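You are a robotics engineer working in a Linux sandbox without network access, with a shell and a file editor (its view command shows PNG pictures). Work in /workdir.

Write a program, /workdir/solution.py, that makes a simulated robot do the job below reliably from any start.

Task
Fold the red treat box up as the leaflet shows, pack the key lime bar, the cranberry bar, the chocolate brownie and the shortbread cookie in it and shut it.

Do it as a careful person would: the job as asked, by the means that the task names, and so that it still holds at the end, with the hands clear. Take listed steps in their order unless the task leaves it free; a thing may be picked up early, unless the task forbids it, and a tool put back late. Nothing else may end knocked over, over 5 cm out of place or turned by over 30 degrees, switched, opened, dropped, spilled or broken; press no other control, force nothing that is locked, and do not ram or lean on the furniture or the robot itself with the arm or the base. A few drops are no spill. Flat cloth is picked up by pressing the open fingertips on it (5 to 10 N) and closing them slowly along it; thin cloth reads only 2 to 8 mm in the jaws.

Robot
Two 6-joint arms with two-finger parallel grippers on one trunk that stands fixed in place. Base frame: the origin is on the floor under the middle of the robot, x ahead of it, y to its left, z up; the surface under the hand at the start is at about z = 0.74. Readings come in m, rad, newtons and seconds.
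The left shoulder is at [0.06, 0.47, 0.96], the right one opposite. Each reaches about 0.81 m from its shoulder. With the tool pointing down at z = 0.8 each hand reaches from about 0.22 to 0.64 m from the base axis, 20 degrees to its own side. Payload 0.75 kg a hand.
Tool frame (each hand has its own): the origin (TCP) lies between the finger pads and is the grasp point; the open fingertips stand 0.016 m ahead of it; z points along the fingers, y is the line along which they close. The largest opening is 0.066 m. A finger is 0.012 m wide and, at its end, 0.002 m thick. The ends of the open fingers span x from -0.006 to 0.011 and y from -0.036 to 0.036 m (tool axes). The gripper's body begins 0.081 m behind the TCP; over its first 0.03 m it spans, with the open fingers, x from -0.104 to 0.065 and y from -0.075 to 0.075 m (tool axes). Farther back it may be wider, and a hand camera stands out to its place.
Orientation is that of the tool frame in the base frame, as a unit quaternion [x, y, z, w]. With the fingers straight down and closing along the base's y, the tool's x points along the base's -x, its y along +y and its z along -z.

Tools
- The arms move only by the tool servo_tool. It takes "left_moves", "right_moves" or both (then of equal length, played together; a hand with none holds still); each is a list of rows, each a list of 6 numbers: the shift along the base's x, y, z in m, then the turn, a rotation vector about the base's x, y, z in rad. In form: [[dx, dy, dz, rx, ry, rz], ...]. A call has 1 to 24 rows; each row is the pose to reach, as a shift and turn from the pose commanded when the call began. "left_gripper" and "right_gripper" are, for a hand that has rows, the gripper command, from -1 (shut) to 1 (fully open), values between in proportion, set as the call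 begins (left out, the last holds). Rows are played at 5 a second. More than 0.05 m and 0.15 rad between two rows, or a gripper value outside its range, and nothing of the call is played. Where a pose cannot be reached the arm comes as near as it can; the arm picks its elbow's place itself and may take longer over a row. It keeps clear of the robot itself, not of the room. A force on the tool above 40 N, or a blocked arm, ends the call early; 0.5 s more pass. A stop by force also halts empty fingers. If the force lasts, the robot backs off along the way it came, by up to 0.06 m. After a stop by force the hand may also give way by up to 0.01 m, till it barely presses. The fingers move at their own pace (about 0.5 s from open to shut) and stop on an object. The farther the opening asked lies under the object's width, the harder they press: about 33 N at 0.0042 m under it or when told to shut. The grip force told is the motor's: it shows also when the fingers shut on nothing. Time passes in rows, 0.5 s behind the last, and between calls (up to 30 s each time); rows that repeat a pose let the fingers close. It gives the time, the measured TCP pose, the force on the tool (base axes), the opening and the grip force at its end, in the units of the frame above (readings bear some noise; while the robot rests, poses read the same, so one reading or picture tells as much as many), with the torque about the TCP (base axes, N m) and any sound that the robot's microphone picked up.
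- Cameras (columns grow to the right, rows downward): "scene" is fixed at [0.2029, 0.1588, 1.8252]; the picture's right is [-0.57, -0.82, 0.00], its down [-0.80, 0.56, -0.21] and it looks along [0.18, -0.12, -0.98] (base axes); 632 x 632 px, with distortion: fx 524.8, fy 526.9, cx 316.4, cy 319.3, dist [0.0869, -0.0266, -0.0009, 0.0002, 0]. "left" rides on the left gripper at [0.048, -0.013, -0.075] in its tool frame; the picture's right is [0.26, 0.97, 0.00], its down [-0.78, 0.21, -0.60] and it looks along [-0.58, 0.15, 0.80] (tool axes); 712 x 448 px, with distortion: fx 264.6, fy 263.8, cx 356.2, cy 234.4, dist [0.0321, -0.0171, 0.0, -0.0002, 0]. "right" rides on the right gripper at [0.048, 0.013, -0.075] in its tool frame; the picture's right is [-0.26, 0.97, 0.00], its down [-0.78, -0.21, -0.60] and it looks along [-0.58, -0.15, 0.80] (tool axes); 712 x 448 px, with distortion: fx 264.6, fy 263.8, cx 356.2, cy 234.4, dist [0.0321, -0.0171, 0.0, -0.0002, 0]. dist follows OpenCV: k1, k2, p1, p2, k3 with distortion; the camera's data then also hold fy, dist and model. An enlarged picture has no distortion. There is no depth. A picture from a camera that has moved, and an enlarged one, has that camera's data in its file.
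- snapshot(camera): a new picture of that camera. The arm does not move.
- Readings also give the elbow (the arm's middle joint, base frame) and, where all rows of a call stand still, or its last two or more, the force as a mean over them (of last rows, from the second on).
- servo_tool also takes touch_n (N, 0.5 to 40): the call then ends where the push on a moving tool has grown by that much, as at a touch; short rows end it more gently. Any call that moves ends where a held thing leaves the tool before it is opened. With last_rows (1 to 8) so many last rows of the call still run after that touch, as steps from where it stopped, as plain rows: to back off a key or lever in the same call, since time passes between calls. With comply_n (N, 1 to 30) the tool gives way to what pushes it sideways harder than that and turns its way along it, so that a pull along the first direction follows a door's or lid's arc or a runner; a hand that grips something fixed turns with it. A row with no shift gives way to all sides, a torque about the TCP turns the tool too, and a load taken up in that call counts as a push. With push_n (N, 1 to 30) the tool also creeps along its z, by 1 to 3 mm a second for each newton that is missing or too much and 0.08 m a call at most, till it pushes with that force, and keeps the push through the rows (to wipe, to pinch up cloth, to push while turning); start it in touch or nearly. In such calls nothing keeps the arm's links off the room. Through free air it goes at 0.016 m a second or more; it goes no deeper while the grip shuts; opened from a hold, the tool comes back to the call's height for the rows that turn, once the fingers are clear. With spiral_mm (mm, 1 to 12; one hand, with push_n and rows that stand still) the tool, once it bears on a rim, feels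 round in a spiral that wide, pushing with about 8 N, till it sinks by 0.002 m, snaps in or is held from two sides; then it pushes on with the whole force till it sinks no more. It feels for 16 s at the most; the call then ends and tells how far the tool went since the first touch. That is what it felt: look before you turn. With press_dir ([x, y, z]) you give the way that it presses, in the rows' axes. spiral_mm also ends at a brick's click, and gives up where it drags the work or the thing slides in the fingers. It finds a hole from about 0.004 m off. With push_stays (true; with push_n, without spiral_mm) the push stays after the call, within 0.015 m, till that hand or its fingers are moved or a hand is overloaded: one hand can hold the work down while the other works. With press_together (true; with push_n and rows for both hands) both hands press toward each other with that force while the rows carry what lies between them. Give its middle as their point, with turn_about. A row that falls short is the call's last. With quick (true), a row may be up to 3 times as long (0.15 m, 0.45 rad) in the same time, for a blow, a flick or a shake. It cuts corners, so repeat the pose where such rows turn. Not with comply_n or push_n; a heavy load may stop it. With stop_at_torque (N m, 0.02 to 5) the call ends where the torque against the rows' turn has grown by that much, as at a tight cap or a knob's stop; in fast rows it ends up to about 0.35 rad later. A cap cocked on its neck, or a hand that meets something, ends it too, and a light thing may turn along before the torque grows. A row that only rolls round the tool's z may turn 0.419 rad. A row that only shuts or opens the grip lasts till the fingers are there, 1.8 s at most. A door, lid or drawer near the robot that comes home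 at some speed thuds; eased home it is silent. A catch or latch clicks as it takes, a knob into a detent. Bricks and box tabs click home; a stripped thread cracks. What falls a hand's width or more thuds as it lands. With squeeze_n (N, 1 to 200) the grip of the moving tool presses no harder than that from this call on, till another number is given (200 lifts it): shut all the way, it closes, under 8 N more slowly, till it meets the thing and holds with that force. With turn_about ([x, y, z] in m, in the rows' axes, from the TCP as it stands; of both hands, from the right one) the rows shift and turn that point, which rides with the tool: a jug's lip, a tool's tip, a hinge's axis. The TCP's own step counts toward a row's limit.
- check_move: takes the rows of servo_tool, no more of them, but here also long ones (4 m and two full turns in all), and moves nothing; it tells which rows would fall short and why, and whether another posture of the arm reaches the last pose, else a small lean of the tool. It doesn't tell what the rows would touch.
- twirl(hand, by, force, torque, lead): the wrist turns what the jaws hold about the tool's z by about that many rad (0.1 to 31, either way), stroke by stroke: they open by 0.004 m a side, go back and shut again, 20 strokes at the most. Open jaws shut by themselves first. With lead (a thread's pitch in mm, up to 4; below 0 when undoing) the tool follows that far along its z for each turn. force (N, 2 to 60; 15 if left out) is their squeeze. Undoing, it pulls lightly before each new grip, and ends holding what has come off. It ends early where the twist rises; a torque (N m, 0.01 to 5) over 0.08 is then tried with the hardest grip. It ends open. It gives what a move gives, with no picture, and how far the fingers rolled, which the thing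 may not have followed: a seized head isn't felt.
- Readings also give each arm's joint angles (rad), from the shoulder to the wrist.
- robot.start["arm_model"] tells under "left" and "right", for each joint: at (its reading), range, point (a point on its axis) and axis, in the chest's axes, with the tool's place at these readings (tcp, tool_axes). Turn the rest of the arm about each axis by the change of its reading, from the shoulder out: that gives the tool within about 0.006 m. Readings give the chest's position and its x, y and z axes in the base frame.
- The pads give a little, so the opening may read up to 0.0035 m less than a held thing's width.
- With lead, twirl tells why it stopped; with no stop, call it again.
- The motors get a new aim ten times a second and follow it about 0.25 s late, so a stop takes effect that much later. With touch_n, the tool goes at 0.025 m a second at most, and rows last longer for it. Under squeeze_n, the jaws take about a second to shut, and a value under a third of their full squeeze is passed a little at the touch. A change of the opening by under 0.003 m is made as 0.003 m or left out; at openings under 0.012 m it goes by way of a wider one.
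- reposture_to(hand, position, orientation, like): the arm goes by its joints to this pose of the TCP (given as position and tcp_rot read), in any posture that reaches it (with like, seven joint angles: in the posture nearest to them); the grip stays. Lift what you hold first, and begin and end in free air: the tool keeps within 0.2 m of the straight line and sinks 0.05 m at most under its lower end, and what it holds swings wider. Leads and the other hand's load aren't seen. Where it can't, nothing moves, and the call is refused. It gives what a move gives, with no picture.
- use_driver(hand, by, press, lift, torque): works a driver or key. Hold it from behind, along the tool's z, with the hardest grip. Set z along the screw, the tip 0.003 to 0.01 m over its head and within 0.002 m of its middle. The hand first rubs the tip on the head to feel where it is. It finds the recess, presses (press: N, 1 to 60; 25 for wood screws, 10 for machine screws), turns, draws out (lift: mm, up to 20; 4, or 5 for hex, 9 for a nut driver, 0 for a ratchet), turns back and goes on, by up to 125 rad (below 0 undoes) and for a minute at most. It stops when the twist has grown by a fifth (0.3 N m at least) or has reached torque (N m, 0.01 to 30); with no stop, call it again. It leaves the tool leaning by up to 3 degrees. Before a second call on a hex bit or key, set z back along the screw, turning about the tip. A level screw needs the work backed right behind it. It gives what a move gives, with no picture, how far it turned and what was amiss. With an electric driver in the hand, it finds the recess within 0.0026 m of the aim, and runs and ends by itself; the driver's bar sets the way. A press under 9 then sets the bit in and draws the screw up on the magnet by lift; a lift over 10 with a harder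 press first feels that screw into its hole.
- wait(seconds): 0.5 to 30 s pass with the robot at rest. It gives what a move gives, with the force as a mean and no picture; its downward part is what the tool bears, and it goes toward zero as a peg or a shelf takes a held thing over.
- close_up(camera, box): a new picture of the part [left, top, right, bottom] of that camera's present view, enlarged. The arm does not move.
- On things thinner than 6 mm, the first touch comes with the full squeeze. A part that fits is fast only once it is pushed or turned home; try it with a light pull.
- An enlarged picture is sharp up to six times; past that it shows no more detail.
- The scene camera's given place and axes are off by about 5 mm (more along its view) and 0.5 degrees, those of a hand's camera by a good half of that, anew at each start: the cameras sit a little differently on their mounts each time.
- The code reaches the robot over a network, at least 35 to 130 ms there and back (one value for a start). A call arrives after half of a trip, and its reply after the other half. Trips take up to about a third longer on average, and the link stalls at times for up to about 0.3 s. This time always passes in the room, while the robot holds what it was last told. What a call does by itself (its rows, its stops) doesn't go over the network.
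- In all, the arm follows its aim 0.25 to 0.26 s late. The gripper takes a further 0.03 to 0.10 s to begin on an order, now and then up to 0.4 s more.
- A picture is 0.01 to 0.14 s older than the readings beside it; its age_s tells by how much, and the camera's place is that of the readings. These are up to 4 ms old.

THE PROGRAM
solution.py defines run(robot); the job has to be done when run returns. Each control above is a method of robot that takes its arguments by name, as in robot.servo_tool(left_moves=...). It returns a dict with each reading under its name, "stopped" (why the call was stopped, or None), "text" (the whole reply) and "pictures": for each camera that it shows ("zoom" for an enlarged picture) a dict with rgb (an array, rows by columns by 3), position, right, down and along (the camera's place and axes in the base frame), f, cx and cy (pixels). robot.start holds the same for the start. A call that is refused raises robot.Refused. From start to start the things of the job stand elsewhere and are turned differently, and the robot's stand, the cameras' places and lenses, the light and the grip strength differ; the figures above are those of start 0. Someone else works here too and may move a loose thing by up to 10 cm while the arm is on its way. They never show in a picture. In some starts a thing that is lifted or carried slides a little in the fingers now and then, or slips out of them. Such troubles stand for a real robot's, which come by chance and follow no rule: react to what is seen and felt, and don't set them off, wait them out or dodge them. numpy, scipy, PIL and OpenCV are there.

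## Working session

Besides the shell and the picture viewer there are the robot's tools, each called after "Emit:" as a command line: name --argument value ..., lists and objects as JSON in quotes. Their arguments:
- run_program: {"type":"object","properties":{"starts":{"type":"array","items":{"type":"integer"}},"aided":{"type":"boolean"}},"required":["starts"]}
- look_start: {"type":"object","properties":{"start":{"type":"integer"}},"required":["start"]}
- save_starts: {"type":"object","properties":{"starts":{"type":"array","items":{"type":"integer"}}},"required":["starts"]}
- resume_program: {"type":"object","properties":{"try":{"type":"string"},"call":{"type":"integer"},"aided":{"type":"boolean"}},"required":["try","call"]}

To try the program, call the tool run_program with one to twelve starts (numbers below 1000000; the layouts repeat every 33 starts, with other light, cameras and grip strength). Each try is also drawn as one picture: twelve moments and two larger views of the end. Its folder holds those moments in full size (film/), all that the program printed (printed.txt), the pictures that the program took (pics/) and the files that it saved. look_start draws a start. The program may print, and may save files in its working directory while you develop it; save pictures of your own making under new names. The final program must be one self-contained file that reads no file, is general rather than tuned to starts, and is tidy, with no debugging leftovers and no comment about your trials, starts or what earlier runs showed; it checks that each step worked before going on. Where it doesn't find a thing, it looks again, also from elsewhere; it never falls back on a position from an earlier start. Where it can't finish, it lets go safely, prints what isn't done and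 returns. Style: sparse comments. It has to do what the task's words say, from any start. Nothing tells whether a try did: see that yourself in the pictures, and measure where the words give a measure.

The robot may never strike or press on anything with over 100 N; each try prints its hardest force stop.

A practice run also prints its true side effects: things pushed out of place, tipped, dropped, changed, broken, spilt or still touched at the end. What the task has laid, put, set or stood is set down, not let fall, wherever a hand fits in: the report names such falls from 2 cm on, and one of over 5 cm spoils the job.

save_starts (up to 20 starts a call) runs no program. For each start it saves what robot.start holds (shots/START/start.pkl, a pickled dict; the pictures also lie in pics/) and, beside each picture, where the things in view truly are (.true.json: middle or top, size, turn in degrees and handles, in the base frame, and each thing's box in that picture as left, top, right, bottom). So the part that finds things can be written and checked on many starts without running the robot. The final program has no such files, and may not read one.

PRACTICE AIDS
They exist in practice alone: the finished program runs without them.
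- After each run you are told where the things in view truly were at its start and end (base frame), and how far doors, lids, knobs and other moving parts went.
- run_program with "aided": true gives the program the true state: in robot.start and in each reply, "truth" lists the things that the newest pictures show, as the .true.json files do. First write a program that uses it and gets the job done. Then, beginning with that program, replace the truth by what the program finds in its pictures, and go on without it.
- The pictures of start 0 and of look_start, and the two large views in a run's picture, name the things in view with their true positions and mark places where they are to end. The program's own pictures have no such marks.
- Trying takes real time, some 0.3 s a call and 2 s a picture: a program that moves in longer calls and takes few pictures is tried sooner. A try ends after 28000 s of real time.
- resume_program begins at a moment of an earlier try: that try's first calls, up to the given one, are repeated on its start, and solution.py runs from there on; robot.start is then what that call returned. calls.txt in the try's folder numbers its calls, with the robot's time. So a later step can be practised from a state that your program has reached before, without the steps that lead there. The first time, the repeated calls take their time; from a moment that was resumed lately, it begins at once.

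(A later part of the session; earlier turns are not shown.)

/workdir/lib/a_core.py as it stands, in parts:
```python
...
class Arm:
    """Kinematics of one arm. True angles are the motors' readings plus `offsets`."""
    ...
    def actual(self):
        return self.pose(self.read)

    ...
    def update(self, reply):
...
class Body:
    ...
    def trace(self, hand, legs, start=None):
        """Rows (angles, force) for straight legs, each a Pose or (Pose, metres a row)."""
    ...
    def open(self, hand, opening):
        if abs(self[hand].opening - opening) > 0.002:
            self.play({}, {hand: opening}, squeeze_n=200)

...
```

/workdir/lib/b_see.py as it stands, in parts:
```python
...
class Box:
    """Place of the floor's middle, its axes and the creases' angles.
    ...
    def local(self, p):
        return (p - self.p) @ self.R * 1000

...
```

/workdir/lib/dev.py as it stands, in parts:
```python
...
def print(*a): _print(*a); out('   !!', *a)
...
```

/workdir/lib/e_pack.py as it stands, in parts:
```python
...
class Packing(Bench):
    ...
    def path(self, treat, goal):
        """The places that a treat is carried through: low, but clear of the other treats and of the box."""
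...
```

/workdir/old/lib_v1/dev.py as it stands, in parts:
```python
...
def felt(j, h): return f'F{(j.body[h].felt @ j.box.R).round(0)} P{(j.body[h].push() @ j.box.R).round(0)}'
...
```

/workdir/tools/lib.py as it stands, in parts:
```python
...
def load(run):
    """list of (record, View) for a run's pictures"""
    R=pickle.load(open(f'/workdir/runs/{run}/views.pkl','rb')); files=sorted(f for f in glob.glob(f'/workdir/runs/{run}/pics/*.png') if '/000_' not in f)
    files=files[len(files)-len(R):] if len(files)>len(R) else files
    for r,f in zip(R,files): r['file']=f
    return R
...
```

Emit:
run_program --starts '[62,95,128,56,58]' --aided true

```text
start 62: the program ran to its end; ended at 1193 s after 620 calls; force stops 0; side effects: none; picture: runs/067_start62/film.png
truly, at the start (base frame, m): red treat box middle [0.419, 0.009, 0.741], turned -19.0 degrees; key lime bar middle [0.555, 0.346, 0.749], turned -1.0 degrees; red treat box inside top [0.42, 0.011, 0.743], turned -19.0 degrees; cranberry bar middle [0.722, 0.178, 0.749], turned -80.0 degrees; chocolate brownie middle [0.313, 0.301, 0.749], turned -35.0 degrees; shortbread cookie middle [0.519, -0.442, 0.749], turned -125.0 degrees; red treat box left back ear middle [0.348, 0.144, 0.741], turned to 0.0 degrees (shut 90.0, open 0.0); red treat box left lid wing middle [0.391, 0.24, 0.741], turned to 0.0 degrees (shut 90.0, open 0.0); red treat box back wall middle [0.453, 0.109, 0.741], turned to -0.0 degrees (shut 90.0, open 0.0); red treat box lid middle [0.485, 0.204, 0.741], turned to 0.0 degrees (shut 90.0, open 0.0); red treat box left side middle [0.315, 0.044, 0.741], turned to 0.0 degrees (shut 90.0, open 0.0); red treat box left front ear middle [0.28, -0.057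, 0.741], turned to -0.0 degrees (shut 90.0, open 0.0); red treat box lid flap middle [0.516, 0.295, 0.741], turned to 0.0 degrees (shut 90.0, open 0.0); red treat box front wall middle [0.386, -0.091, 0.741], turned to -0.0 degrees (shut 90.0, open 0.0); red treat box wall top middle [0.377, -0.117, 0.741], turned to -0.0 degrees (shut 90.0, open 0.0); red treat box inner wall middle [0.368, -0.143, 0.741], turned to 0.0 degrees (shut 90.0, open 0.0)
truly, at the end (base frame, m): red treat box middle [0.419, -0.089, 0.741], turned -6.0 degrees; key lime bar middle [0.452, -0.117, 0.752], turned -95.0 degrees; red treat box inside top [0.42, -0.087, 0.743], turned -6.0 degrees; cranberry bar middle [0.376, -0.111, 0.752], turned -93.0 degrees; chocolate brownie middle [0.455, -0.041, 0.752], turned -95.0 degrees; red treat box wall top middle [0.412, -0.167, 0.789], turned to 93.8 degrees (shut 90.0, open 0.0); red treat box front wall middle [0.411, -0.17, 0.766], turned to 89.4 degrees (shut 90.0, open 0.0); red treat box inner wall middle [0.412, -0.163, 0.765], turned to 85.4 degrees (shut 90.0, open 0.0); red treat box lid flap middle [0.412, -0.159, 0.767], turned to 86.1 degrees (shut 90.0, open 0.0); red treat box right front ear middle [0.468, -0.172, 0.765], turned to 89.6 degrees (shut 90.0, open 0.0); red treat box left front ear middle [0.355, -0.161, 0.766], turned to 89.6 degrees (shut 90.0, open 0.0); red treat box lid middle [0.42, -0.082, 0.788], turned to 93.5 degrees (shut 90.0, open 0.0); red treat box right lid wing middle [0.501, -0.092, 0.77], turned to 92.2 degrees (shut 90.0, open 0.0); red treat box right side middle [0.505, -0.097, 0.766], turned to 90.9 degrees (shut 90.0, open 0.0); red treat box left lid wing middle [0.338, -0.076, 0.77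], turned to 87.8 degrees (shut 90.0, open 0.0); red treat box left side middle [0.333, -0.08, 0.766], turned to 89.7 degrees (shut 90.0, open 0.0)
truly, parts that move: red treat box left back ear turns from 90 (shut) to 0 (open) degrees: 0 at the start, -59.8 to 161.7 on the way, 89.4 at the end; red treat box left lid wing turns from 90 (shut) to 0 (open) degrees: 0 at the start, 0 to 158.8 on the way, 87.8 at the end; red treat box back wall turns from 90 (shut) to 0 (open) degrees: -0 at the start, -1.3 to 90.5 on the way, 87.4 at the end; red treat box lid turns from 90 (shut) to 0 (open) degrees: 0 at the start, -1.1 to 93.5 on the way, 93.5 at the end; red treat box left side turns from 90 (shut) to 0 (open) degrees: 0 at the start, 0 to 155 on the way, 89.7 at the end; red treat box left front ear turns from 90 (shut) to 0 (open) degrees: -0 at the start, -59.8 to 145.4 on the way, 89.6 at the end; red treat box lid flap turns from 90 (shut) to 0 (open) degrees: 0 at the start, 0 to 125.7 on the way, 86.1 at the end; red treat box front wall turns from 90 (shut) to 0 (open) degrees: -0 at the start, -0.7 to 90.6 on the way, 89.4 at the end
DONE shut c619 t1193

start 95: the program ran to its end; ended at 366 s after 254 calls; force stops 0; side effects: none; picture: runs/067_start95/film.png
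truly, at the start (base frame, m): red treat box middle [0.419, 0.009, 0.741], turned -19.0 degrees; key lime bar middle [0.555, 0.346, 0.749], turned -1.0 degrees; red treat box inside top [0.42, 0.011, 0.743], turned -19.0 degrees; cranberry bar middle [0.722, 0.178, 0.749], turned -80.0 degrees; chocolate brownie middle [0.313, 0.301, 0.749], turned -35.0 degrees; shortbread cookie middle [0.519, -0.442, 0.749], turned -125.0 degrees; red treat box inner wall middle [0.368, -0.143, 0.741], turned to 0.0 degrees (shut 90.0, open 0.0); red treat box wall top middle [0.377, -0.117, 0.741], turned to -0.0 degrees (shut 90.0, open 0.0); red treat box front wall middle [0.386, -0.091, 0.741], turned to -0.0 degrees (shut 90.0, open 0.0); red treat box left front ear middle [0.28, -0.057, 0.741], turned to -0.0 degrees (shut 90.0, open 0.0); red treat box right front ear middle [0.49, -0.128, 0.741], turned to -0.0 degrees (shut 90.0, open 0.0); red treat box left side middle [0.315, 0.044, 0.741], turned to 0.0 degrees (shut 90.0, open 0.0); flashlight battery middle [0.549, 0.644, 0.889], turned -90.0 degrees; red treat box right side middle [0.524, -0.026, 0.741], turned to 0.0 degrees (shut 90.0, open 0.0); flashlight battery middle [0.545, 0.561, 0.889], turned -90.0 degrees; red treat box back wall middle [0.453, 0.109, 0.741], turned to -0.0 degrees (shut 90.0, open 0.0)
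truly, at the end (base frame, m): red treat box middle [0.415, -0.078, 0.741], turned -3.0 degrees; key lime bar middle [0.32, -0.35, 0.749], turned -155.0 degrees; red treat box inside top [0.415, -0.077, 0.743], turned -3.0 degrees; cranberry bar middle [0.379, 0.038, 0.752], turned -96.0 degrees; chocolate brownie middle [0.313, 0.301, 0.749], turned -35.0 degrees; shortbread cookie middle [0.519, -0.442, 0.749], turned -125.0 degrees; flashlight battery middle [0.546, 0.48, 0.889], turned -90.0 degrees; red treat box lid flap middle [0.429, 0.223, 0.742], turned to 0.6 degrees (shut 90.0, open 0.0); red treat box inner wall middle [0.407, -0.238, 0.742], turned to -0.0 degrees (shut 90.0, open 0.0); red treat box wall top middle [0.408, -0.211, 0.742], turned to 1.1 degrees (shut 90.0, open 0.0); red treat box front wall middle [0.41, -0.184, 0.741], turned to -0.0 degrees (shut 90.0, open 0.0); red treat box left front ear middle [0.299, -0.181, 0.742], turned to 0.0 degrees (shut 90.0, open 0.0); red treat box right front ear middle [0.52, -0.191, 0.742], turned to 0.0 degrees (shut 90.0, open 0.0); red treat box lid middle [0.424, 0.128, 0.741], turned to 0.0 degrees (shut 90.0, open 0.0); flashlight battery middle [0.643, 0.474, 0.889], turned -90.0 degrees; flashlight battery middle [0.545, 0.561, 0.889], turned -90.0 degrees
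truly, parts that move: red treat box inner wall turns from 90 (shut) to 0 (open) degrees: 0 at the start, 0 to 0 on the way, -0 at the end; red treat box wall top turns from 90 (shut) to 0 (open) degrees: -0 at the start, -0 to 1.1 on the way, 1.1 at the end; red treat box front wall turns from 90 (shut) to 0 (open) degrees: -0 at the start, -0.1 to -0 on the way, -0 at the end; red treat box left front ear turns from 90 (shut) to 0 (open) degrees: -0 at the start, -0 to -0 on the way, 0 at the end; red treat box right front ear turns from 90 (shut) to 0 (open) degrees: -0 at the start, -0 to -0 on the way, 0 at the end; red treat box left side turns from 90 (shut) to 0 (open) degrees: 0 at the start, 0 to 0 on the way, 0 at the end; red treat box right side turns from 90 (shut) to 0 (open) degrees: 0 at the start, 0 to 0.2 on the way, 0.2 at the end; red treat box back wall turns from 90 (shut) to 0 (open) degrees: -0 at the start, -0.1 to -0 on the way, -0 at the end
pass the key lime bar over: the key lime bar has been moved
pass the cranberry bar over: the cranberry bar has been moved
pass the cranberry bar over: the cranberry bar has been moved
pass the cranberry bar over: the cranberry bar has been moved
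pass the cranberry bar over: the cranberry bar has been moved
pass the cranberry bar over: the cranberry bar has been moved
pass the cranberry bar over: the cranberry bar has been moved
pass the cranberry bar over: the cranberry bar has been moved
STOPPED get_ready could not pass the cranberry bar over

start 128: the program ran to its end; ended at 1639 s after 876 calls; force stops 0; side effects: none; picture: runs/067_start128/film.png
truly, at the start (base frame, m): red treat box middle [0.419, 0.009, 0.741], turned -19.0 degrees; key lime bar middle [0.555, 0.346, 0.749], turned -1.0 degrees; red treat box inside top [0.42, 0.011, 0.743], turned -19.0 degrees; cranberry bar middle [0.722, 0.178, 0.749], turned -80.0 degrees; chocolate brownie middle [0.313, 0.301, 0.749], turned -35.0 degrees; shortbread cookie middle [0.519, -0.442, 0.749], turned -125.0 degrees; red treat box left lid wing middle [0.391, 0.24, 0.741], turned to 0.0 degrees (shut 90.0, open 0.0); red treat box front wall middle [0.386, -0.091, 0.741], turned to -0.0 degrees (shut 90.0, open 0.0); red treat box wall top middle [0.377, -0.117, 0.741], turned to -0.0 degrees (shut 90.0, open 0.0); red treat box left back ear middle [0.348, 0.144, 0.741], turned to 0.0 degrees (shut 90.0, open 0.0); red treat box left front ear middle [0.28, -0.057, 0.741], turned to -0.0 degrees (shut 90.0, open 0.0); red treat box inner wall middle [0.368, -0.143, 0.741], turned to 0.0 degrees (shut 90.0, open 0.0); red treat box left side middle [0.315, 0.044, 0.741], turned to 0.0 degrees (shut 90.0, open 0.0); red treat box lid middle [0.485, 0.204, 0.741], turned to 0.0 degrees (shut 90.0, open 0.0); red treat box back wall middle [0.453, 0.109, 0.741], turned to -0.0 degrees (shut 90.0, open 0.0); red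 treat box right front ear middle [0.49, -0.128, 0.741], turned to -0.0 degrees (shut 90.0, open 0.0)
truly, at the end (base frame, m): red treat box middle [0.421, -0.127, 0.741], turned 5.0 degrees; key lime bar middle [0.461, -0.147, 0.752], turned -87.0 degrees; red treat box inside top [0.42, -0.125, 0.743], turned 5.0 degrees; cranberry bar middle [0.379, -0.149, 0.752], turned -87.0 degrees; chocolate brownie middle [0.453, -0.09, 0.752], turned 3.0 degrees; shortbread cookie middle [0.385, -0.089, 0.752], turned -122.0 degrees; red treat box wall top middle [0.427, -0.205, 0.789], turned to 93.9 degrees (shut 90.0, open 0.0); red treat box front wall middle [0.427, -0.208, 0.766], turned to 89.4 degrees (shut 90.0, open 0.0); red treat box left front ear middle [0.37, -0.21, 0.766], turned to 89.6 degrees (shut 90.0, open 0.0); red treat box inner wall middle [0.427, -0.201, 0.765], turned to 85.2 degrees (shut 90.0, open 0.0); flashlight battery middle [0.546, 0.48, 0.889], turned -90.0 degrees; red treat box right front ear middle [0.484, -0.2, 0.766], turned to 89.6 degrees (shut 90.0, open 0.0); red treat box lid flap middle [0.408, 0.03, 0.931], turned to 71.7 degrees (shut 90.0, open 0.0); red treat box left side middle [0.334, -0.134, 0.766], turned to 89.7 degrees (shut 90.0, open 0.0); flashlight battery middle [0.545, 0.561, 0.889], turned -90.0 degrees; red treat box right side middle [0.507, -0.12, 0.766], turned to 89.7 degrees (shut 90.0, open 0.0)
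truly, parts that move: red treat box left lid wing turns from 90 (shut) to 0 (open) degrees: 0 at the start, 0 to 157.5 on the way, 86.4 at the end; red treat box front wall turns from 90 (shut) to 0 (open) degrees: -0 at the start, -0.2 to 90.6 on the way, 89.4 at the end; red treat box wall top turns from 90 (shut) to 0 (open) degrees: -0 at the start, -0.7 to 98 on the way, 93.9 at the end; red treat box left back ear turns from 90 (shut) to 0 (open) degrees: 0 at the start, -58.2 to 159.2 on the way, 93.8 at the end; red treat box left front ear turns from 90 (shut) to 0 (open) degrees: -0 at the start, -58.2 to 146.3 on the way, 89.6 at the end; red treat box inner wall turns from 90 (shut) to 0 (open) degrees: 0 at the start, 0 to 105.9 on the way, 85.2 at the end; red treat box left side turns from 90 (shut) to 0 (open) degrees: 0 at the start, 0 to 154.5 on the way, 89.7 at the end; red treat box lid turns from 90 (shut) to 0 (open) degrees: 0 at the start, -1.3 to 41.9 on the way, 21.5 at the end
pass the chocolate brownie over: the chocolate brownie has been moved
STOPPED shut could not shut the lid

start 56: the program ran to its end; ended at 1018 s after 552 calls; force stops 0; side effects: none; picture: runs/067_start56/film.png
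truly, at the start (base frame, m): red treat box middle [0.409, 0.093, 0.741], turned 166.0 degrees; key lime bar middle [0.37, 0.394, 0.749], turned 153.0 degrees; red treat box inside top [0.409, 0.091, 0.743], turned 166.0 degrees; cranberry bar middle [0.494, 0.35, 0.749], turned -139.0 degrees; chocolate brownie middle [0.679, 0.306, 0.749], turned 147.0 degrees; shortbread cookie middle [0.488, -0.385, 0.749], turned 28.0 degrees; red treat box right back ear middle [0.277, 0.017, 0.741], turned to 0.0 degrees (shut 90.0, open 0.0); red treat box inner wall middle [0.448, 0.248, 0.741], turned to 0.0 degrees (shut 90.0, open 0.0); red treat box right front ear middle [0.328, 0.224, 0.741], turned to -0.0 degrees (shut 90.0, open 0.0); red treat box right lid wing middle [0.261, -0.086, 0.741], turned to 0.0 degrees (shut 90.0, open 0.0); red treat box wall top middle [0.441, 0.222, 0.741], turned to -0.0 degrees (shut 90.0, open 0.0); red treat box back wall middle [0.384, -0.01, 0.741], turned to -0.0 degrees (shut 90.0, open 0.0); flashlight battery middle [0.546, 0.58, 0.889], turned -90.0 degrees; red treat box front wall middle [0.435, 0.196, 0.741], turned to -0.0 degrees (shut 90.0, open 0.0); red treat box lid middle [0.359, -0.107, 0.741], turned to 0.0 degrees (shut 90.0, open 0.0); red treat box right side middle [0.302, 0.12, 0.741], turned to 0.0 degrees (shut 90.0, open 0.0)
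truly, at the end (base frame, m): red treat box middle [0.424, 0.094, 0.741], turned -179.0 degrees; key lime bar middle [0.421, 0.43, 0.749], turned 163.0 degrees; red treat box inside top [0.424, 0.092, 0.743], turned -179.0 degrees; cranberry bar middle [0.494, 0.35, 0.749], turned -139.0 degrees; chocolate brownie middle [0.679, 0.306, 0.749], turned 147.0 degrees; shortbread cookie middle [0.488, -0.385, 0.749], turned 28.0 degrees; red treat box wall top middle [0.423, 0.172, 0.789], turned to 94.7 degrees (shut 90.0, open 0.0); red treat box lid flap middle [0.429, -0.137, 0.889], turned to 66.8 degrees (shut 90.0, open 0.0); red treat box front wall middle [0.423, 0.176, 0.766], turned to 89.4 degrees (shut 90.0, open 0.0); red treat box inner wall middle [0.423, 0.169, 0.765], turned to 84.4 degrees (shut 90.0, open 0.0); red treat box right front ear middle [0.365, 0.171, 0.766], turned to 89.6 degrees (shut 90.0, open 0.0); red treat box left front ear middle [0.48, 0.173, 0.766], turned to 89.6 degrees (shut 90.0, open 0.0); flashlight battery middle [0.546, 0.58, 0.889], turned -90.0 degrees; red treat box right side middle [0.338, 0.092, 0.766], turned to 89.8 degrees (shut 90.0, open 0.0); red treat box lid middle [0.428, -0.084, 0.821], turned to 0.1 degrees (shut 90.0, open 0.0); red treat box left side middle [0.511, 0.096, 0.766], turned to 89.8 degrees (shut 90.0, open 0.0)
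truly, parts that move: red treat box right back ear turns from 90 (shut) to 0 (open) degrees: 0 at the start, -36.1 to 157.9 on the way, 92.3 at the end; red treat box inner wall turns from 90 (shut) to 0 (open) degrees: 0 at the start, 0 to 109.6 on the way, 84.4 at the end; red treat box right front ear turns from 90 (shut) to 0 (open) degrees: -0 at the start, -36.1 to 149.3 on the way, 89.6 at the end; red treat box right lid wing turns from 90 (shut) to 0 (open) degrees: 0 at the start, 0 to 161.5 on the way, 86.6 at the end; red treat box wall top turns from 90 (shut) to 0 (open) degrees: -0 at the start, -3.3 to 98.1 on the way, 94.7 at the end; red treat box back wall turns from 90 (shut) to 0 (open) degrees: -0 at the start, -1.3 to 39.6 on the way, 39.6 at the end; red treat box front wall turns from 90 (shut) to 0 (open) degrees: -0 at the start, -1.6 to 90.6 on the way, 89.4 at the end; red treat box lid turns from 90 (shut) to 0 (open) degrees: 0 at the start, -1.2 to 10.6 on the way, 0.1 at the end
pack the key lime bar: the key lime bar is no longer there
STOPPED pack could not pack the key lime bar

start 58: the program ran to its end; ended at 1165 s after 603 calls; force stops 0; side effects: none; picture: runs/067_start58/film.png
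truly, at the start (base frame, m): red treat box middle [0.436, 0.05, 0.741], turned 159.0 degrees; key lime bar middle [0.424, 0.427, 0.749], turned -83.0 degrees; red treat box inside top [0.436, 0.049, 0.743], turned 159.0 degrees; cranberry bar middle [0.398, 0.326, 0.749], turned 34.0 degrees; chocolate brownie middle [0.552, 0.405, 0.749], turned -83.0 degrees; shortbread cookie middle [0.451, -0.304, 0.749], turned 116.0 degrees; red treat box back wall middle [0.398, -0.048, 0.741], turned to -0.0 degrees (shut 90.0, open 0.0); red treat box right back ear middle [0.295, -0.007, 0.741], turned to 0.0 degrees (shut 90.0, open 0.0); red treat box lid middle [0.361, -0.142, 0.741], turned to 0.0 degrees (shut 90.0, open 0.0); red treat box right lid wing middle [0.266, -0.108, 0.741], turned to 0.0 degrees (shut 90.0, open 0.0); red treat box right side middle [0.333, 0.091, 0.741], turned to 0.0 degrees (shut 90.0, open 0.0); red treat box left back ear middle [0.501, -0.088, 0.741], turned to 0.0 degrees (shut 90.0, open 0.0); red treat box left lid wing middle [0.453, -0.181, 0.741], turned to 0.0 degrees (shut 90.0, open 0.0); red treat box lid flap middle [0.326, -0.231, 0.741], turned to 0.0 degrees (shut 90.0, open 0.0); red treat box left side middle [0.539, 0.01, 0.741], turned to 0.0 degrees (shut 90.0, open 0.0); red treat box front wall middle [0.475, 0.149, 0.741], turned to -0.0 degrees (shut 90.0, open 0.0)
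truly, at the end (base frame, m): red treat box middle [0.417, 0.099, 0.741], turned 180.0 degrees; key lime bar middle [0.45, 0.124, 0.752], turned 89.0 degrees; red treat box inside top [0.417, 0.097, 0.743], turned 180.0 degrees; cranberry bar middle [0.377, 0.123, 0.752], turned -93.0 degrees; chocolate brownie middle [0.447, 0.055, 0.752], turned 179.0 degrees; shortbread cookie middle [0.381, 0.054, 0.752], turned 115.0 degrees; red treat box wall top middle [0.418, 0.178, 0.789], turned to 94.2 degrees (shut 90.0, open 0.0); red treat box front wall middle [0.418, 0.181, 0.766], turned to 89.4 degrees (shut 90.0, open 0.0); red treat box right front ear middle [0.36, 0.178, 0.766], turned to 89.6 degrees (shut 90.0, open 0.0); red treat box lid flap middle [0.418, 0.169, 0.769], turned to 86.9 degrees (shut 90.0, open 0.0); red treat box inner wall middle [0.418, 0.174, 0.765], turned to 85.0 degrees (shut 90.0, open 0.0); red treat box left front ear middle [0.474, 0.177, 0.765], turned to 89.6 degrees (shut 90.0, open 0.0); red treat box lid middle [0.417, 0.092, 0.789], turned to 92.7 degrees (shut 90.0, open 0.0); red treat box right lid wing middle [0.334, 0.096, 0.771], turned to 87.8 degrees (shut 90.0, open 0.0); red treat box right side middle [0.33, 0.1, 0.766], turned to 89.8 degrees (shut 90.0, open 0.0); red treat box left lid wing middle [0.497, 0.094, 0.771], turned to 96.1 degrees (shut 90.0, open 0.0)
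truly, parts that move: red treat box back wall turns from 90 (shut) to 0 (open) degrees: -0 at the start, -0.7 to 90.5 on the way, 87.4 at the end; red treat box right back ear turns from 90 (shut) to 0 (open) degrees: 0 at the start, -51.2 to 156 on the way, 90 at the end; red treat box lid turns from 90 (shut) to 0 (open) degrees: 0 at the start, -1.2 to 92.7 on the way, 92.7 at the end; red treat box right lid wing turns from 90 (shut) to 0 (open) degrees: 0 at the start, 0 to 160.9 on the way, 87.8 at the end; red treat box right side turns from 90 (shut) to 0 (open) degrees: 0 at the start, 0 to 152.5 on the way, 89.8 at the end; red treat box left back ear turns from 90 (shut) to 0 (open) degrees: 0 at the start, -73.4 to 154.8 on the way, 90.1 at the end; red treat box left lid wing turns from 90 (shut) to 0 (open) degrees: 0 at the start, 0 to 163.2 on the way, 96.1 at the end; red treat box lid flap turns from 90 (shut) to 0 (open) degrees: 0 at the start, 0 to 119.9 on the way, 86.9 at the end
DONE shut c603 t1165
```

```bash
cd /workdir; sed -n '/PASS THE CRANB/,$p' runs/067_start95/dev.txt | cut -c1-130 | head -36; echo ------; sed -n '/PACK THE KEY/,$p' runs/067_start56/dev.txt | cut -c1-150 | head -40
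```

```text
c169 t243 PASS THE CRANBERRY BAR OVER
    plan rear cra [0.725 0.174] -> [0.385 0.043] None
    plan rear cra [0.725 0.174] -> [0.56 0.25] None
    c178 see cra 0.05 [ 0.625 -0.193]  err[ -18. -417.] -62
    c180 see cra 0.21 [ 0.625 -0.19 ]  err[ -18. -414.] -2
    c185 see cra 0.68 [0.642 0.224]  err[-1.  0.] 1
    plan rear cra [0.642 0.224] -> [0.385 0.043] None
    plan rear cra [0.642 0.224] -> [0.57 0.27] ((180, 10, 14), 57)
    c190 see cra 0.69 [0.643 0.223]  err[-0. -1.] 1
    c190 see cho 0.09 [0.583 0.127]  err[ 268. -172.] -16
    c190 see key 0.00 [0.641 0.23 ]  err[319. 582.] 77
    c190 see sho 0.00 [0.636 0.192]  err[115. 636.] 0
    c192 see cra 0.73 [0.643 0.223]  err[-0. -1.] 1
    c194 grip w42.2 g4.4
    plan rear cra [0.57 0.27] -> [0.385 0.043] ((0, 0, 0), -71)
    c202 see cra 0.65 [0.571 0.269]  err[-0. -1.] -1
    c202 see cho 0.02 [0.604 0.173]  err[ 289. -126.] 26
    c202 see key 0.00 [0.478 0.205]  err[156. 557.] 86
    c202 see sho 0.00 [0.603 0.268]  err[ 82. 712.] 0
    c204 see cra 0.66 [0.571 0.27 ]  err[-0.  0.] 2
    c206 grip w39.9 g2.8
    plan front cra [0.385 0.043] -> [ 0.54 -0.33] ((180, 10, 0), -71)
    c214 see cra 0.35 [0.381 0.038]  err[0. 2.] 0
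    c214 see cho 0.00 [0.303 0.132]  err[ -12. -167.] -37
    c214 see key 0.00 [ 0.38  -0.015]  err[ 58. 337.] 89
    c214 see sho 0.00 [0.31  0.091]  err[-211.  535.] 0
    c216 see cra 0.22 [0.378 0.018]  err[ -3. -18.] -3
   !! pass the cranberry bar over: the cranberry bar has been moved
    plan front cra [0.378 0.018] -> [ 0.54 -0.33] ((180, 10, 0), -65)
    c220 see cra 0.37 [0.38  0.036]  err[-1.  0.] 0
    c220 see cho 0.01 [0.303 0.124]  err[ -12. -175.] 44
    c220 see key 0.00 [0.353 0.093]  err[ 31. 445.] -19
    c220 see sho 0.00 [0.296 0.035]  err[-225.  479.] 0
    c222 see cra 0.18 [0.378 0.017]  err[ -3. -19.] -3
   !! pass the cranberry bar over: the cranberry bar has been moved
    plan front cra [0.378 0.017] -> [ 0.54 -0.33] ((180, 10, 0), -65)
------
c460 t883 PACK THE KEY LIME BAR
    plan front key [0.363 0.399] -> [0.46  0.129] ((180, 0, 0), -61)
    c462 see key 0.67 [0.364 0.398]  err[-5. -3.] 0
    c462 see cho 0.00 [0.27  0.489]  err[-408.  176.] 15
    c462 see cra 0.00 [0.458 0.392]  err[-35.  35.] -65
    c462 see sho 0.00 [0.454 0.362]  err[-33. 740.] 0
    c464 see key 0.14 [0.423 0.446]  err[-8. -1.] 3
   !! pack the key lime bar: the key lime bar is no longer there
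   c468 t892 box(-8,-15,1.7) mm0.124 [95,93] ns=90 fs=90 nfe=90 ffe=90 front=89 top=95 inner=84 flap=67 err(-1,-1,0.1)
    c470 see key 0.82 [0.424 0.446]  err[-7. -1.] 3
    plan front key [0.424 0.446] -> [0.46  0.129] None
    plan front key [0.424 0.446] -> [0.39 0.38] None
   c480 t910 box(-7,-15,1.6) mm0.132 [95,94] ns=90 fs=90 nfe=90 ffe=90 front=89 top=95 inner=84 flap=67 err(-1,-1,0.2)
    c482 see key 0.80 [0.423 0.445]  err[-7. -1.] 2
    plan front key [0.423 0.445] -> [0.459 0.129] None
    plan front key [0.423 0.445] -> [0.39 0.38] None
   c492 t928 box(-7,-15,1.7) mm0.133 [95,93] ns=90 fs=90 nfe=90 ffe=90 front=89 top=95 inner=84 flap=67 err(-1,-2,0.0)
    c494 see key 0.81 [0.419 0.442]  err[-7. -2.] 1
    plan front key [0.419 0.442] -> [0.459 0.129] None
    plan front key [0.419 0.442] -> [0.39 0.38] None
   c504 t946 box(-7,-15,1.9) mm0.132 [95,94] ns=90 fs=90 nfe=90 ffe=90 front=89 top=95 inner=84 flap=67 err(-1,-1,-0.1)
    c506 see key 0.82 [0.417 0.442]  err[-8. -0.] 0
    plan front key [0.417 0.442] -> [0.459 0.13 ] None
    plan front key [0.417 0.442] -> [0.39 0.38] None
   c516 t964 box(-7,-15,1.7) mm0.125 [95,93] ns=90 fs=90 nfe=90 ffe=90 front=89 top=95 inner=84 flap=67 err(-1,-1,0.1)
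    c518 see key 0.82 [0.417 0.44 ]  err[-6. -1.] 0
    plan front key [0.417 0.44 ] -> [0.459 0.129] None
    plan front key [0.417 0.44 ] -> [0.39 0.38] None
   c528 t983 box(-7,-15,1.6) mm0.131 [95,93] ns=90 fs=90 nfe=90 ffe=90 front=89 top=95 inner=84 flap=67 err(-1,-1,0.1)
    c530 see key 0.83 [0.415 0.438]  err[-7. -0.] 2
    plan front key [0.415 0.438] -> [0.459 0.129] None
    plan front key [0.415 0.438] -> [0.39 0.38] None
   c540 t1000 box(-7,-15,1.7) mm0.130 [95,94] ns=90 fs=90 nfe=90 ffe=90 front=89 top=95 inner=84 flap=67 err(-1,-1,0.1)
    c542 see key 0.83 [0.414 0.437]  err[-7. -1.] 2
    plan front key [0.414 0.437] -> [0.459 0.129] None
    plan front key [0.414 0.437] -> [0.39 0.38] None
   c552 t1018 box(-7,-15,1.6) mm0.126 [95,93] ns=90 fs=90 nfe=90 ffe=90 front=89 top=95 inner=84 flap=67 err(-1,-1,0.1)
   !! STOPPED pack could not pack the key lime bar
```

```bash
cd /workdir && sed -n '/STAND THE BACK/,$p' runs/067_start128/dev.txt | grep -v -E 'see |grip w|plan |ck ' | cut -c1-170 | head -50; echo; sed -n '/STAND THE BACK/,/PACK/p' runs/067_start56/dev.txt | cut -c1-170;  sed -n '/STAND THE BACK/,/PACK/p' runs/067_start62/dev.txt | cut -c1-170; sed -n '/STAND THE BACK/,/PACK/p' runs/067_start58/dev.txt | cut -c1-170
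```

```text
c621 t1138 STAND THE BACK WALL UP
   c652 t1207 box(-9,-8,2.5) mm0.033 [98,95] nfe=90 ffe=90 front=89 top=92 inner=87 flap=71 nw=86 fw=88 err(-2,2,0.4)
c652 t1207 PACK THE KEY LIME BAR
   c665 t1231 box(-8,-7,2.6) mm0.072 [98,95] nfe=90 ffe=90 front=89 top=92 inner=87 flap=71 nw=86 fw=88 err(-3,1,0.3)
c665 t1231 PACK THE CRANBERRY BAR
   c678 t1256 box(-4,-9,1.6) mm0.085 [99,92] nfe=90 ffe=90 front=89 top=92 inner=87 flap=71 nw=86 fw=88 err(-5,1,0.3)
c678 t1256 PACK THE CHOCOLATE BROWNIE
   c691 t1281 box(-4,-9,1.5) mm0.104 [99,93] nfe=90 ffe=90 front=89 top=92 inner=87 flap=71 nw=86 fw=88 err(-5,1,0.4)
c691 t1281 PACK THE SHORTBREAD COOKIE
   c705 t1306 box(3,-8,1.7) mm0.138 [101,90] nfe=90 ffe=90 front=89 top=92 inner=87 flap=71 nw=86 fw=88 err(-7,-0,0.2)
c708 t1311 SHUT THE LID
   c734 t1365 box(-15,-44,2.6) mm0.125 [94,95] ns=90 nfe=90 ffe=90 front=89 top=92 inner=87 lid=21 flap=71 err(-2,0,1.3)
c734 t1365 SLIDE THE BOX INTO PLACE
   c743 t1379 box(-10,-8,2.3) mm0.134 [94,95] nfe=90 ffe=90 front=89 top=92 inner=87 lid=19 flap=71 nw=86 fw=78 err(-1,0,0.6)
   c767 t1430 box(-8,-50,2.0) mm0.150 [94,95] ns=90 fs=90 nfe=90 ffe=90 front=89 top=92 inner=87 flap=71 err(-2,-1,0.9)
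c767 t1430 SLIDE THE BOX INTO PLACE
   c776 t1444 box(-10,-8,2.2) mm0.194 [95,95] nfe=90 ffe=90 front=89 top=92 inner=87 lid=19 flap=71 nw=86 fw=78 err(-1,-1,0.8)
   c800 t1495 box(-6,-53,2.6) mm0.148 [95,95] ns=90 fs=90 nfe=90 ffe=90 front=89 top=94 inner=85 flap=71 err(-2,-0,0.3)
c800 t1495 SLIDE THE BOX INTO PLACE
   c809 t1509 box(-8,-7,2.9) mm0.193 [96,94] nfe=90 ffe=90 front=89 top=94 inner=85 lid=19 flap=71 nw=86 fw=78 err(-2,-1,0.0)
   c833 t1560 box(-8,-51,3.9) mm0.156 [95,95] ns=90 fs=90 nfe=90 ffe=90 front=89 top=94 inner=85 flap=72 err(-2,-1,1.0)
c833 t1560 SLIDE THE BOX INTO PLACE
   c842 t1574 box(-8,-8,4.2) mm0.205 [96,93] nfe=90 ffe=90 front=89 top=94 inner=85 lid=19 flap=71 nw=86 fw=78 err(-3,-0,0.7)
   c851 t1588 box(-5,-6,3.9) mm0.203 [96,94] nfe=90 ffe=90 front=89 top=94 inner=85 lid=19 flap=71 nw=86 fw=78 err(-2,-1,0.1)
   c875 t1638 box(-4,-47,3.8) mm0.166 [95,95] ns=90 fs=90 nfe=90 ffe=90 front=89 top=94 inner=85 flap=72 err(-2,-0,1.1)
   !! STOPPED shut could not shut the lid

c433 t820 STAND THE BACK WALL UP
   c460 t883 box(-8,-16,1.8) mm0.041 [95,94] ns=90 nfe=90 ffe=90 front=89 top=95 inner=84 flap=67 nw=87 err(-0,-1,-0.1)
    gauge back 39
[ck pack: call 460]
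[ck 460: call 460]
c460 t883 PACK THE KEY LIME BAR
c508 t966 STAND THE BACK WALL UP
   c538 t1033 box(-13,-6,-5.3) mm0.031 [94,98] ns=91 nfe=90 ffe=90 front=89 top=94 inner=85 flap=72 nw=86 fw=93 err(1,-1,0.5)
    gauge back 42
[ck pack: call 538]
[ck 538: call 538]
c538 t1033 PACK THE KEY LIME BAR
c464 t889 STAND THE BACK WALL UP
   c491 t953 box(-9,-5,-0.5) mm0.040 [96,94] ns=91 nfe=90 ffe=90 front=89 top=94 inner=85 flap=70 nw=87 fw=96 err(-1,-2,-0.1)
    gauge back 42
[ck pack: call 491]
[ck 491: call 491]
c491 t953 PACK THE KEY LIME BAR
```

```bash
cd /workdir && cat tools/trace.py; ls runs/067_start128/film; ls runs/067_start128/*.pkl | xargs -n1 basename | tr '\n' ' '
```

```text
"""tools/trace.py RUN CK hand c0 c1 : tip positions in the box frame after each call"""
import sys; sys.path.insert(0,'/workdir/tools')
from lib import *
run,ck,hand,c0,c1=sys.argv[1:4]+[int(sys.argv[4]),int(sys.argv[5])]
d=pickle.load(open(f'/workdir/runs/{run}/ck_{ck}.pkl','rb')); L=pickle.load(open(f'/workdir/runs/{run}/log.pkl','rb'))
a=Arm.__new__(Arm); a.__dict__.update(d['arms'][hand]); box=Box(*d['box'][1:])
first=int(os.environ.get("FIRST",0))
for i,(name,kw,r) in enumerate(L):
    n=first+i+1
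    if c0<=n<=c1 and hand+'_position' in r:
        a.update(r); p=a.actual(); w=a.opening
        T={k:t['now'] for t in r.get('truth') or [] for k,v in TRUE.items() if t['name']=='red treat box '+v}
        print(n,name[:5],len(kw.get(hand+'_moves',[])),f'w{w*1000:.1f}',box.local(p.p-p.R[:,1]*w/2).round(0),box.local(p.p+p.R[:,1]*w/2).round(0),'F',(a.felt@box.R).round(0),r.get('heard') or '',(r.get('stopped') or '')[:40])
00_0s.png
01_38s.png
02_86s.png
03_140s.png
04_227s.png
05_363s.png
06_590s.png
07_729s.png
08_904s.png
09_1127s.png
10_1393s.png
11_1639s.png
ck_141.pkl ck_197.pkl ck_242.pkl ck_256.pkl ck_270.pkl ck_290.pkl ck_310.pkl ck_334.pkl ck_357.pkl ck_388.pkl ck_414.pkl ck_437.pkl ck_452.pkl ck_495.pkl ck_510.pkl ck_529.pkl ck_551.pkl ck_566.pkl ck_621.pkl ck_652.pkl ck_665.pkl ck_678.pkl ck_691.pkl ck_708.pkl ck_71.pkl ck_734.pkl ck_767.pkl ck_800.pkl ck_833.pkl ck_97.pkl ck_fold_back.pkl ck_fold_ears.pkl ck_fold_front.pkl ck_fold_lid.pkl ck_fold_sides.pkl ck_pack.pkl ck_shut.pkl log.pkl views.pkl 
```

```bash
cd /workdir && cat > tools/trace.py <<'EOF'
"""tools/trace.py RUN CK c0 c1 [hand]: tip positions in the box frame after each call"""
import sys; sys.path.insert(0,'/workdir/tools')
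from lib import *
run,ck,c0,c1=sys.argv[1:3]+[int(sys.argv[3]),int(sys.argv[4])]
d=pickle.load(open(f'/workdir/runs/{run}/ck_{ck}.pkl','rb')); L=pickle.load(open(f'/workdir/runs/{run}/log.pkl','rb'))
A={}
for h,v in d['arms'].items(): a=A[h]=Arm.__new__(Arm); a.__dict__.update(v)
box=Box(*d['box'][1:]); first=int(os.environ.get("FIRST",0))
for i,(name,kw,r) in enumerate(L):
    n=first+i+1
    for h,a in A.items():
        if c0<=n<=c1 and a.name+'_position' in r and (a.name+'_moves' in kw or kw.get('hand')==a.name or name=='wait') and h in (sys.argv[5:] or [h]):
            a.update(r); p=a.actual(); w=a.opening
            print(n,h,name[:5],len(kw.get(a.name+'_moves',[])),f'w{w*1000:.1f}',box.local(p.p-p.R[:,1]*w/2).round(0),box.local(p.p+p.R[:,1]*w/2).round(0) if w>0.002 else '','F',(a.felt@box.R).round(0),r.get('heard') or '',(r.get('stopped') or '')[:40])
EOF
python3 tools/trace.py 067_start128 708 709 724; echo; n=$(grep -o 'ck shut: call [0-9]*' runs/067_start62/dev.txt | grep -o '[0-9]*$'); python3 tools/trace.py 067_start62 shut $((n+1)) $((n+13)); sed -n '/PRISE UP THE FAR WING/,/STAND THE BACK/p' runs/067_start128/dev.txt | grep -v '^\[ck' | cut -c1-160
```

```text
709 front servo 1 w0.0 [  20. -244.  211.]  F [-6.  3. -1.]  
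710 front repos 0 w0.0 [  1. -73. 100.]  F [-1.  1.  2.]  
711 front servo 7 w0.0 [  1. -74.  49.]  F [ 0.  3. 16.]  
712 rear servo 1 w0.0 [-15. 393. 210.]  F [ 0.  1. -0.]  
713 rear repos 0 w0.0 [ 12. 350. 250.]  F [ 0. -0. -3.]  
714 rear repos 0 w0.0 [ 31. 254. 194.]  F [-2. -2.  1.]  
715 rear repos 0 w0.0 [  1. 295. 145.]  F [-1. -1.  1.]  
716 rear servo 16 w0.0 [  1.  73. 148.]  F [5. 7. 3.]  
717 rear servo 8 w0.0 [-11.   2. 125.]  F [10. 21. 15.]  
718 front servo 5 w0.0 [  -0. -114.   86.]  F [-7.  2. -5.]  
719 front servo 11 w33.7 [ -2. -61. 134.] [ -1. -37. 158.] F [ 2. -3. 16.]  
720 rear servo 10 w0.0 [ 1. 87. 40.]  F [5. 7. 4.]  
721 front servo 9 w32.0 [  1. -64. 119.] [  1. -33. 124.] F [ 8. -6.  2.]  
722 front servo 22 w32.0 [  0. -76.  54.] [  0. -49.  70.] F [-4.  3.  0.]  
722 rear servo 22 w0.0 [ 2. 79. 42.]  F [1. 1. 4.]  
723 front servo 5 w32.0 [  2. -82.  69.] [  2. -50.  69.] F [ 7. -6.  0.]  
724 front servo 5 w32.0 [ -0. -77.  49.] [ -0. -45.  49.] F [ 4. -4.  2.]  

596 front servo 1 w0.0 [  -5. -258.  211.]  F [-7.  4. -1.]  
597 front repos 0 w0.0 [  1. -73. 100.]  F [-2.  0.  3.]  
598 front servo 7 w0.0 [  2. -75.  44.]  F [-3.  3. 11.]  
599 rear servo 1 w0.0 [ 42. 388. 211.]  F [ 5.  2. -2.]  
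600 rear repos 0 w0.0 [  0. 276. 174.]  F [-2.  0.  5.]  
601 rear servo 16 w0.0 [  2.  73. 148.]  F [ 8.  8. -0.]  
602 rear servo 8 w0.0 [  2.  -1. 110.]  F [7. 8. 4.]  
603 front servo 5 w0.0 [  -1. -112.   86.]  F [-6.  4. -5.]  
604 front servo 11 w31.9 [ -2. -67. 122.] [ -2. -44. 145.] F [-1.  0.  5.]  
605 rear servo 10 w0.0 [ 3. 86. 40.]  F [7. 6. 4.]  
606 front servo 9 w32.1 [ -2. -66. 120.] [ -2. -35. 124.] F [ 6. -7.  1.]  
607 front servo 22 w32.3 [  2. -75.  53.] [  2. -47.  70.] F [-5.  6. -4.]  
607 rear servo 22 w0.0 [ 3. 78. 43.]  F [1. 1. 3.]  
608 front servo 5 w36.3 [ -1. -82.  72.] [ -1. -46.  73.] F [ 6. -6.  3.]  
c437 t785 PRISE UP THE FAR WING
    prise far wing False 61/12/23 60/11/14 60/10/25 60/14/25 46/12/24 40/2/24 40/1/24
   c452 t819 box(1,-2,-3.1) mm0.016 [95,98] nfe=90 ffe=90 front=90 top=80 inner=99 err(-1,-0,0.0)
c452 t819 SLIDE THE BOX INTO PLACE
   c465 t838 box(-0,1,-1.4) mm0.015 [96,96] nfe=90 ffe=90 front=90 top=80 inner=99 err(-2,-0,0.3)
    prise far wing False 58/11/24 57/11/13 57/11/26 57/15/27 50/10/22 41/3/23 42/6/24
   c481 t870 box(3,2,0.4) mm0.017 [95,97] nfe=90 ffe=90 front=90 top=80 inner=99 fw=22 err(-0,-0,0.5)
    prise far wing True 57/12/25 48/7/13 47/7/22 47/12/24 42/8/25 42/7/25 42/9/20
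   c495 t901 box(7,4,1.6) mm0.019 [96,97] nfe=90 ffe=90 front=90 top=80 inner=99 fw=31 err(-1,0,0.4)
c495 t901 PRISE UP THE NEAR WING
    prise near wing True 53/11/19 52/12/20 52/12/27 52/14/29 45/12/27 45/12/29 42/4/6
   c510 t934 box(5,2,0.8) mm0.019 [96,96] nfe=90 ffe=90 front=90 top=80 inner=99 fw=31 err(-1,0,0.1)
c510 t934 FOLD THE FAR WING UP
   c529 t970 box(-6,9,6.8) mm0.025 [96,96] nfe=90 ffe=90 front=90 top=80 inner=99 fw=88 err(-1,-0,0.1)
    gauge fw 93
c529 t970 FOLD THE NEAR WING UP
   refused reposture_to it found no way there; nothing moved
   c551 t1012 box(-7,11,6.7) mm0.032 [96,96] nfe=90 ffe=90 front=90 top=80 inner=99 nw=94 fw=88 err(-1,0,0.2)
    gauge nw 99
c551 t1012 PRISE UP THE FLAP
    prise flap True 57/11/21 56/10/20 56/10/27 56/14/28 52/11/30 48/12/29 38/0/8
   c566 t1046 box(-10,-3,7.1) mm0.035 [95,98] nfe=90 ffe=90 front=90 top=80 inner=99 flap=13 nw=94 fw=88 err(-1,0,0.8)
c566 t1046 FOLD THE FLAP UP
c566 t1046 SLIDE THE BOX INTO PLACE
   c579 t1066 box(-10,-3,7.0) mm0.038 [95,97] nfe=90 ffe=90 front=90 top=80 inner=99 flap=13 nw=94 fw=88 err(-1,-0,0.9)
   c592 t1085 box(-9,-6,5.7) mm0.035 [96,97] nfe=90 ffe=90 front=90 top=80 inner=99 flap=13 nw=94 fw=88 err(-1,-0,0.3)
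   c605 t1104 box(-6,-4,3.8) mm0.035 [95,97] nfe=90 ffe=90 front=90 top=80 inner=99 flap=13 nw=94 fw=88 err(-1,-0,0.1)
   c621 t1138 box(-5,-3,3.8) mm0.042 [97,95] nfe=90 ffe=90 front=90 top=80 inner=99 flap=70 nw=94 fw=88 err(-2,0,0.1)
    gauge flap 69
c621 t1138 STAND THE BACK WALL UP
```

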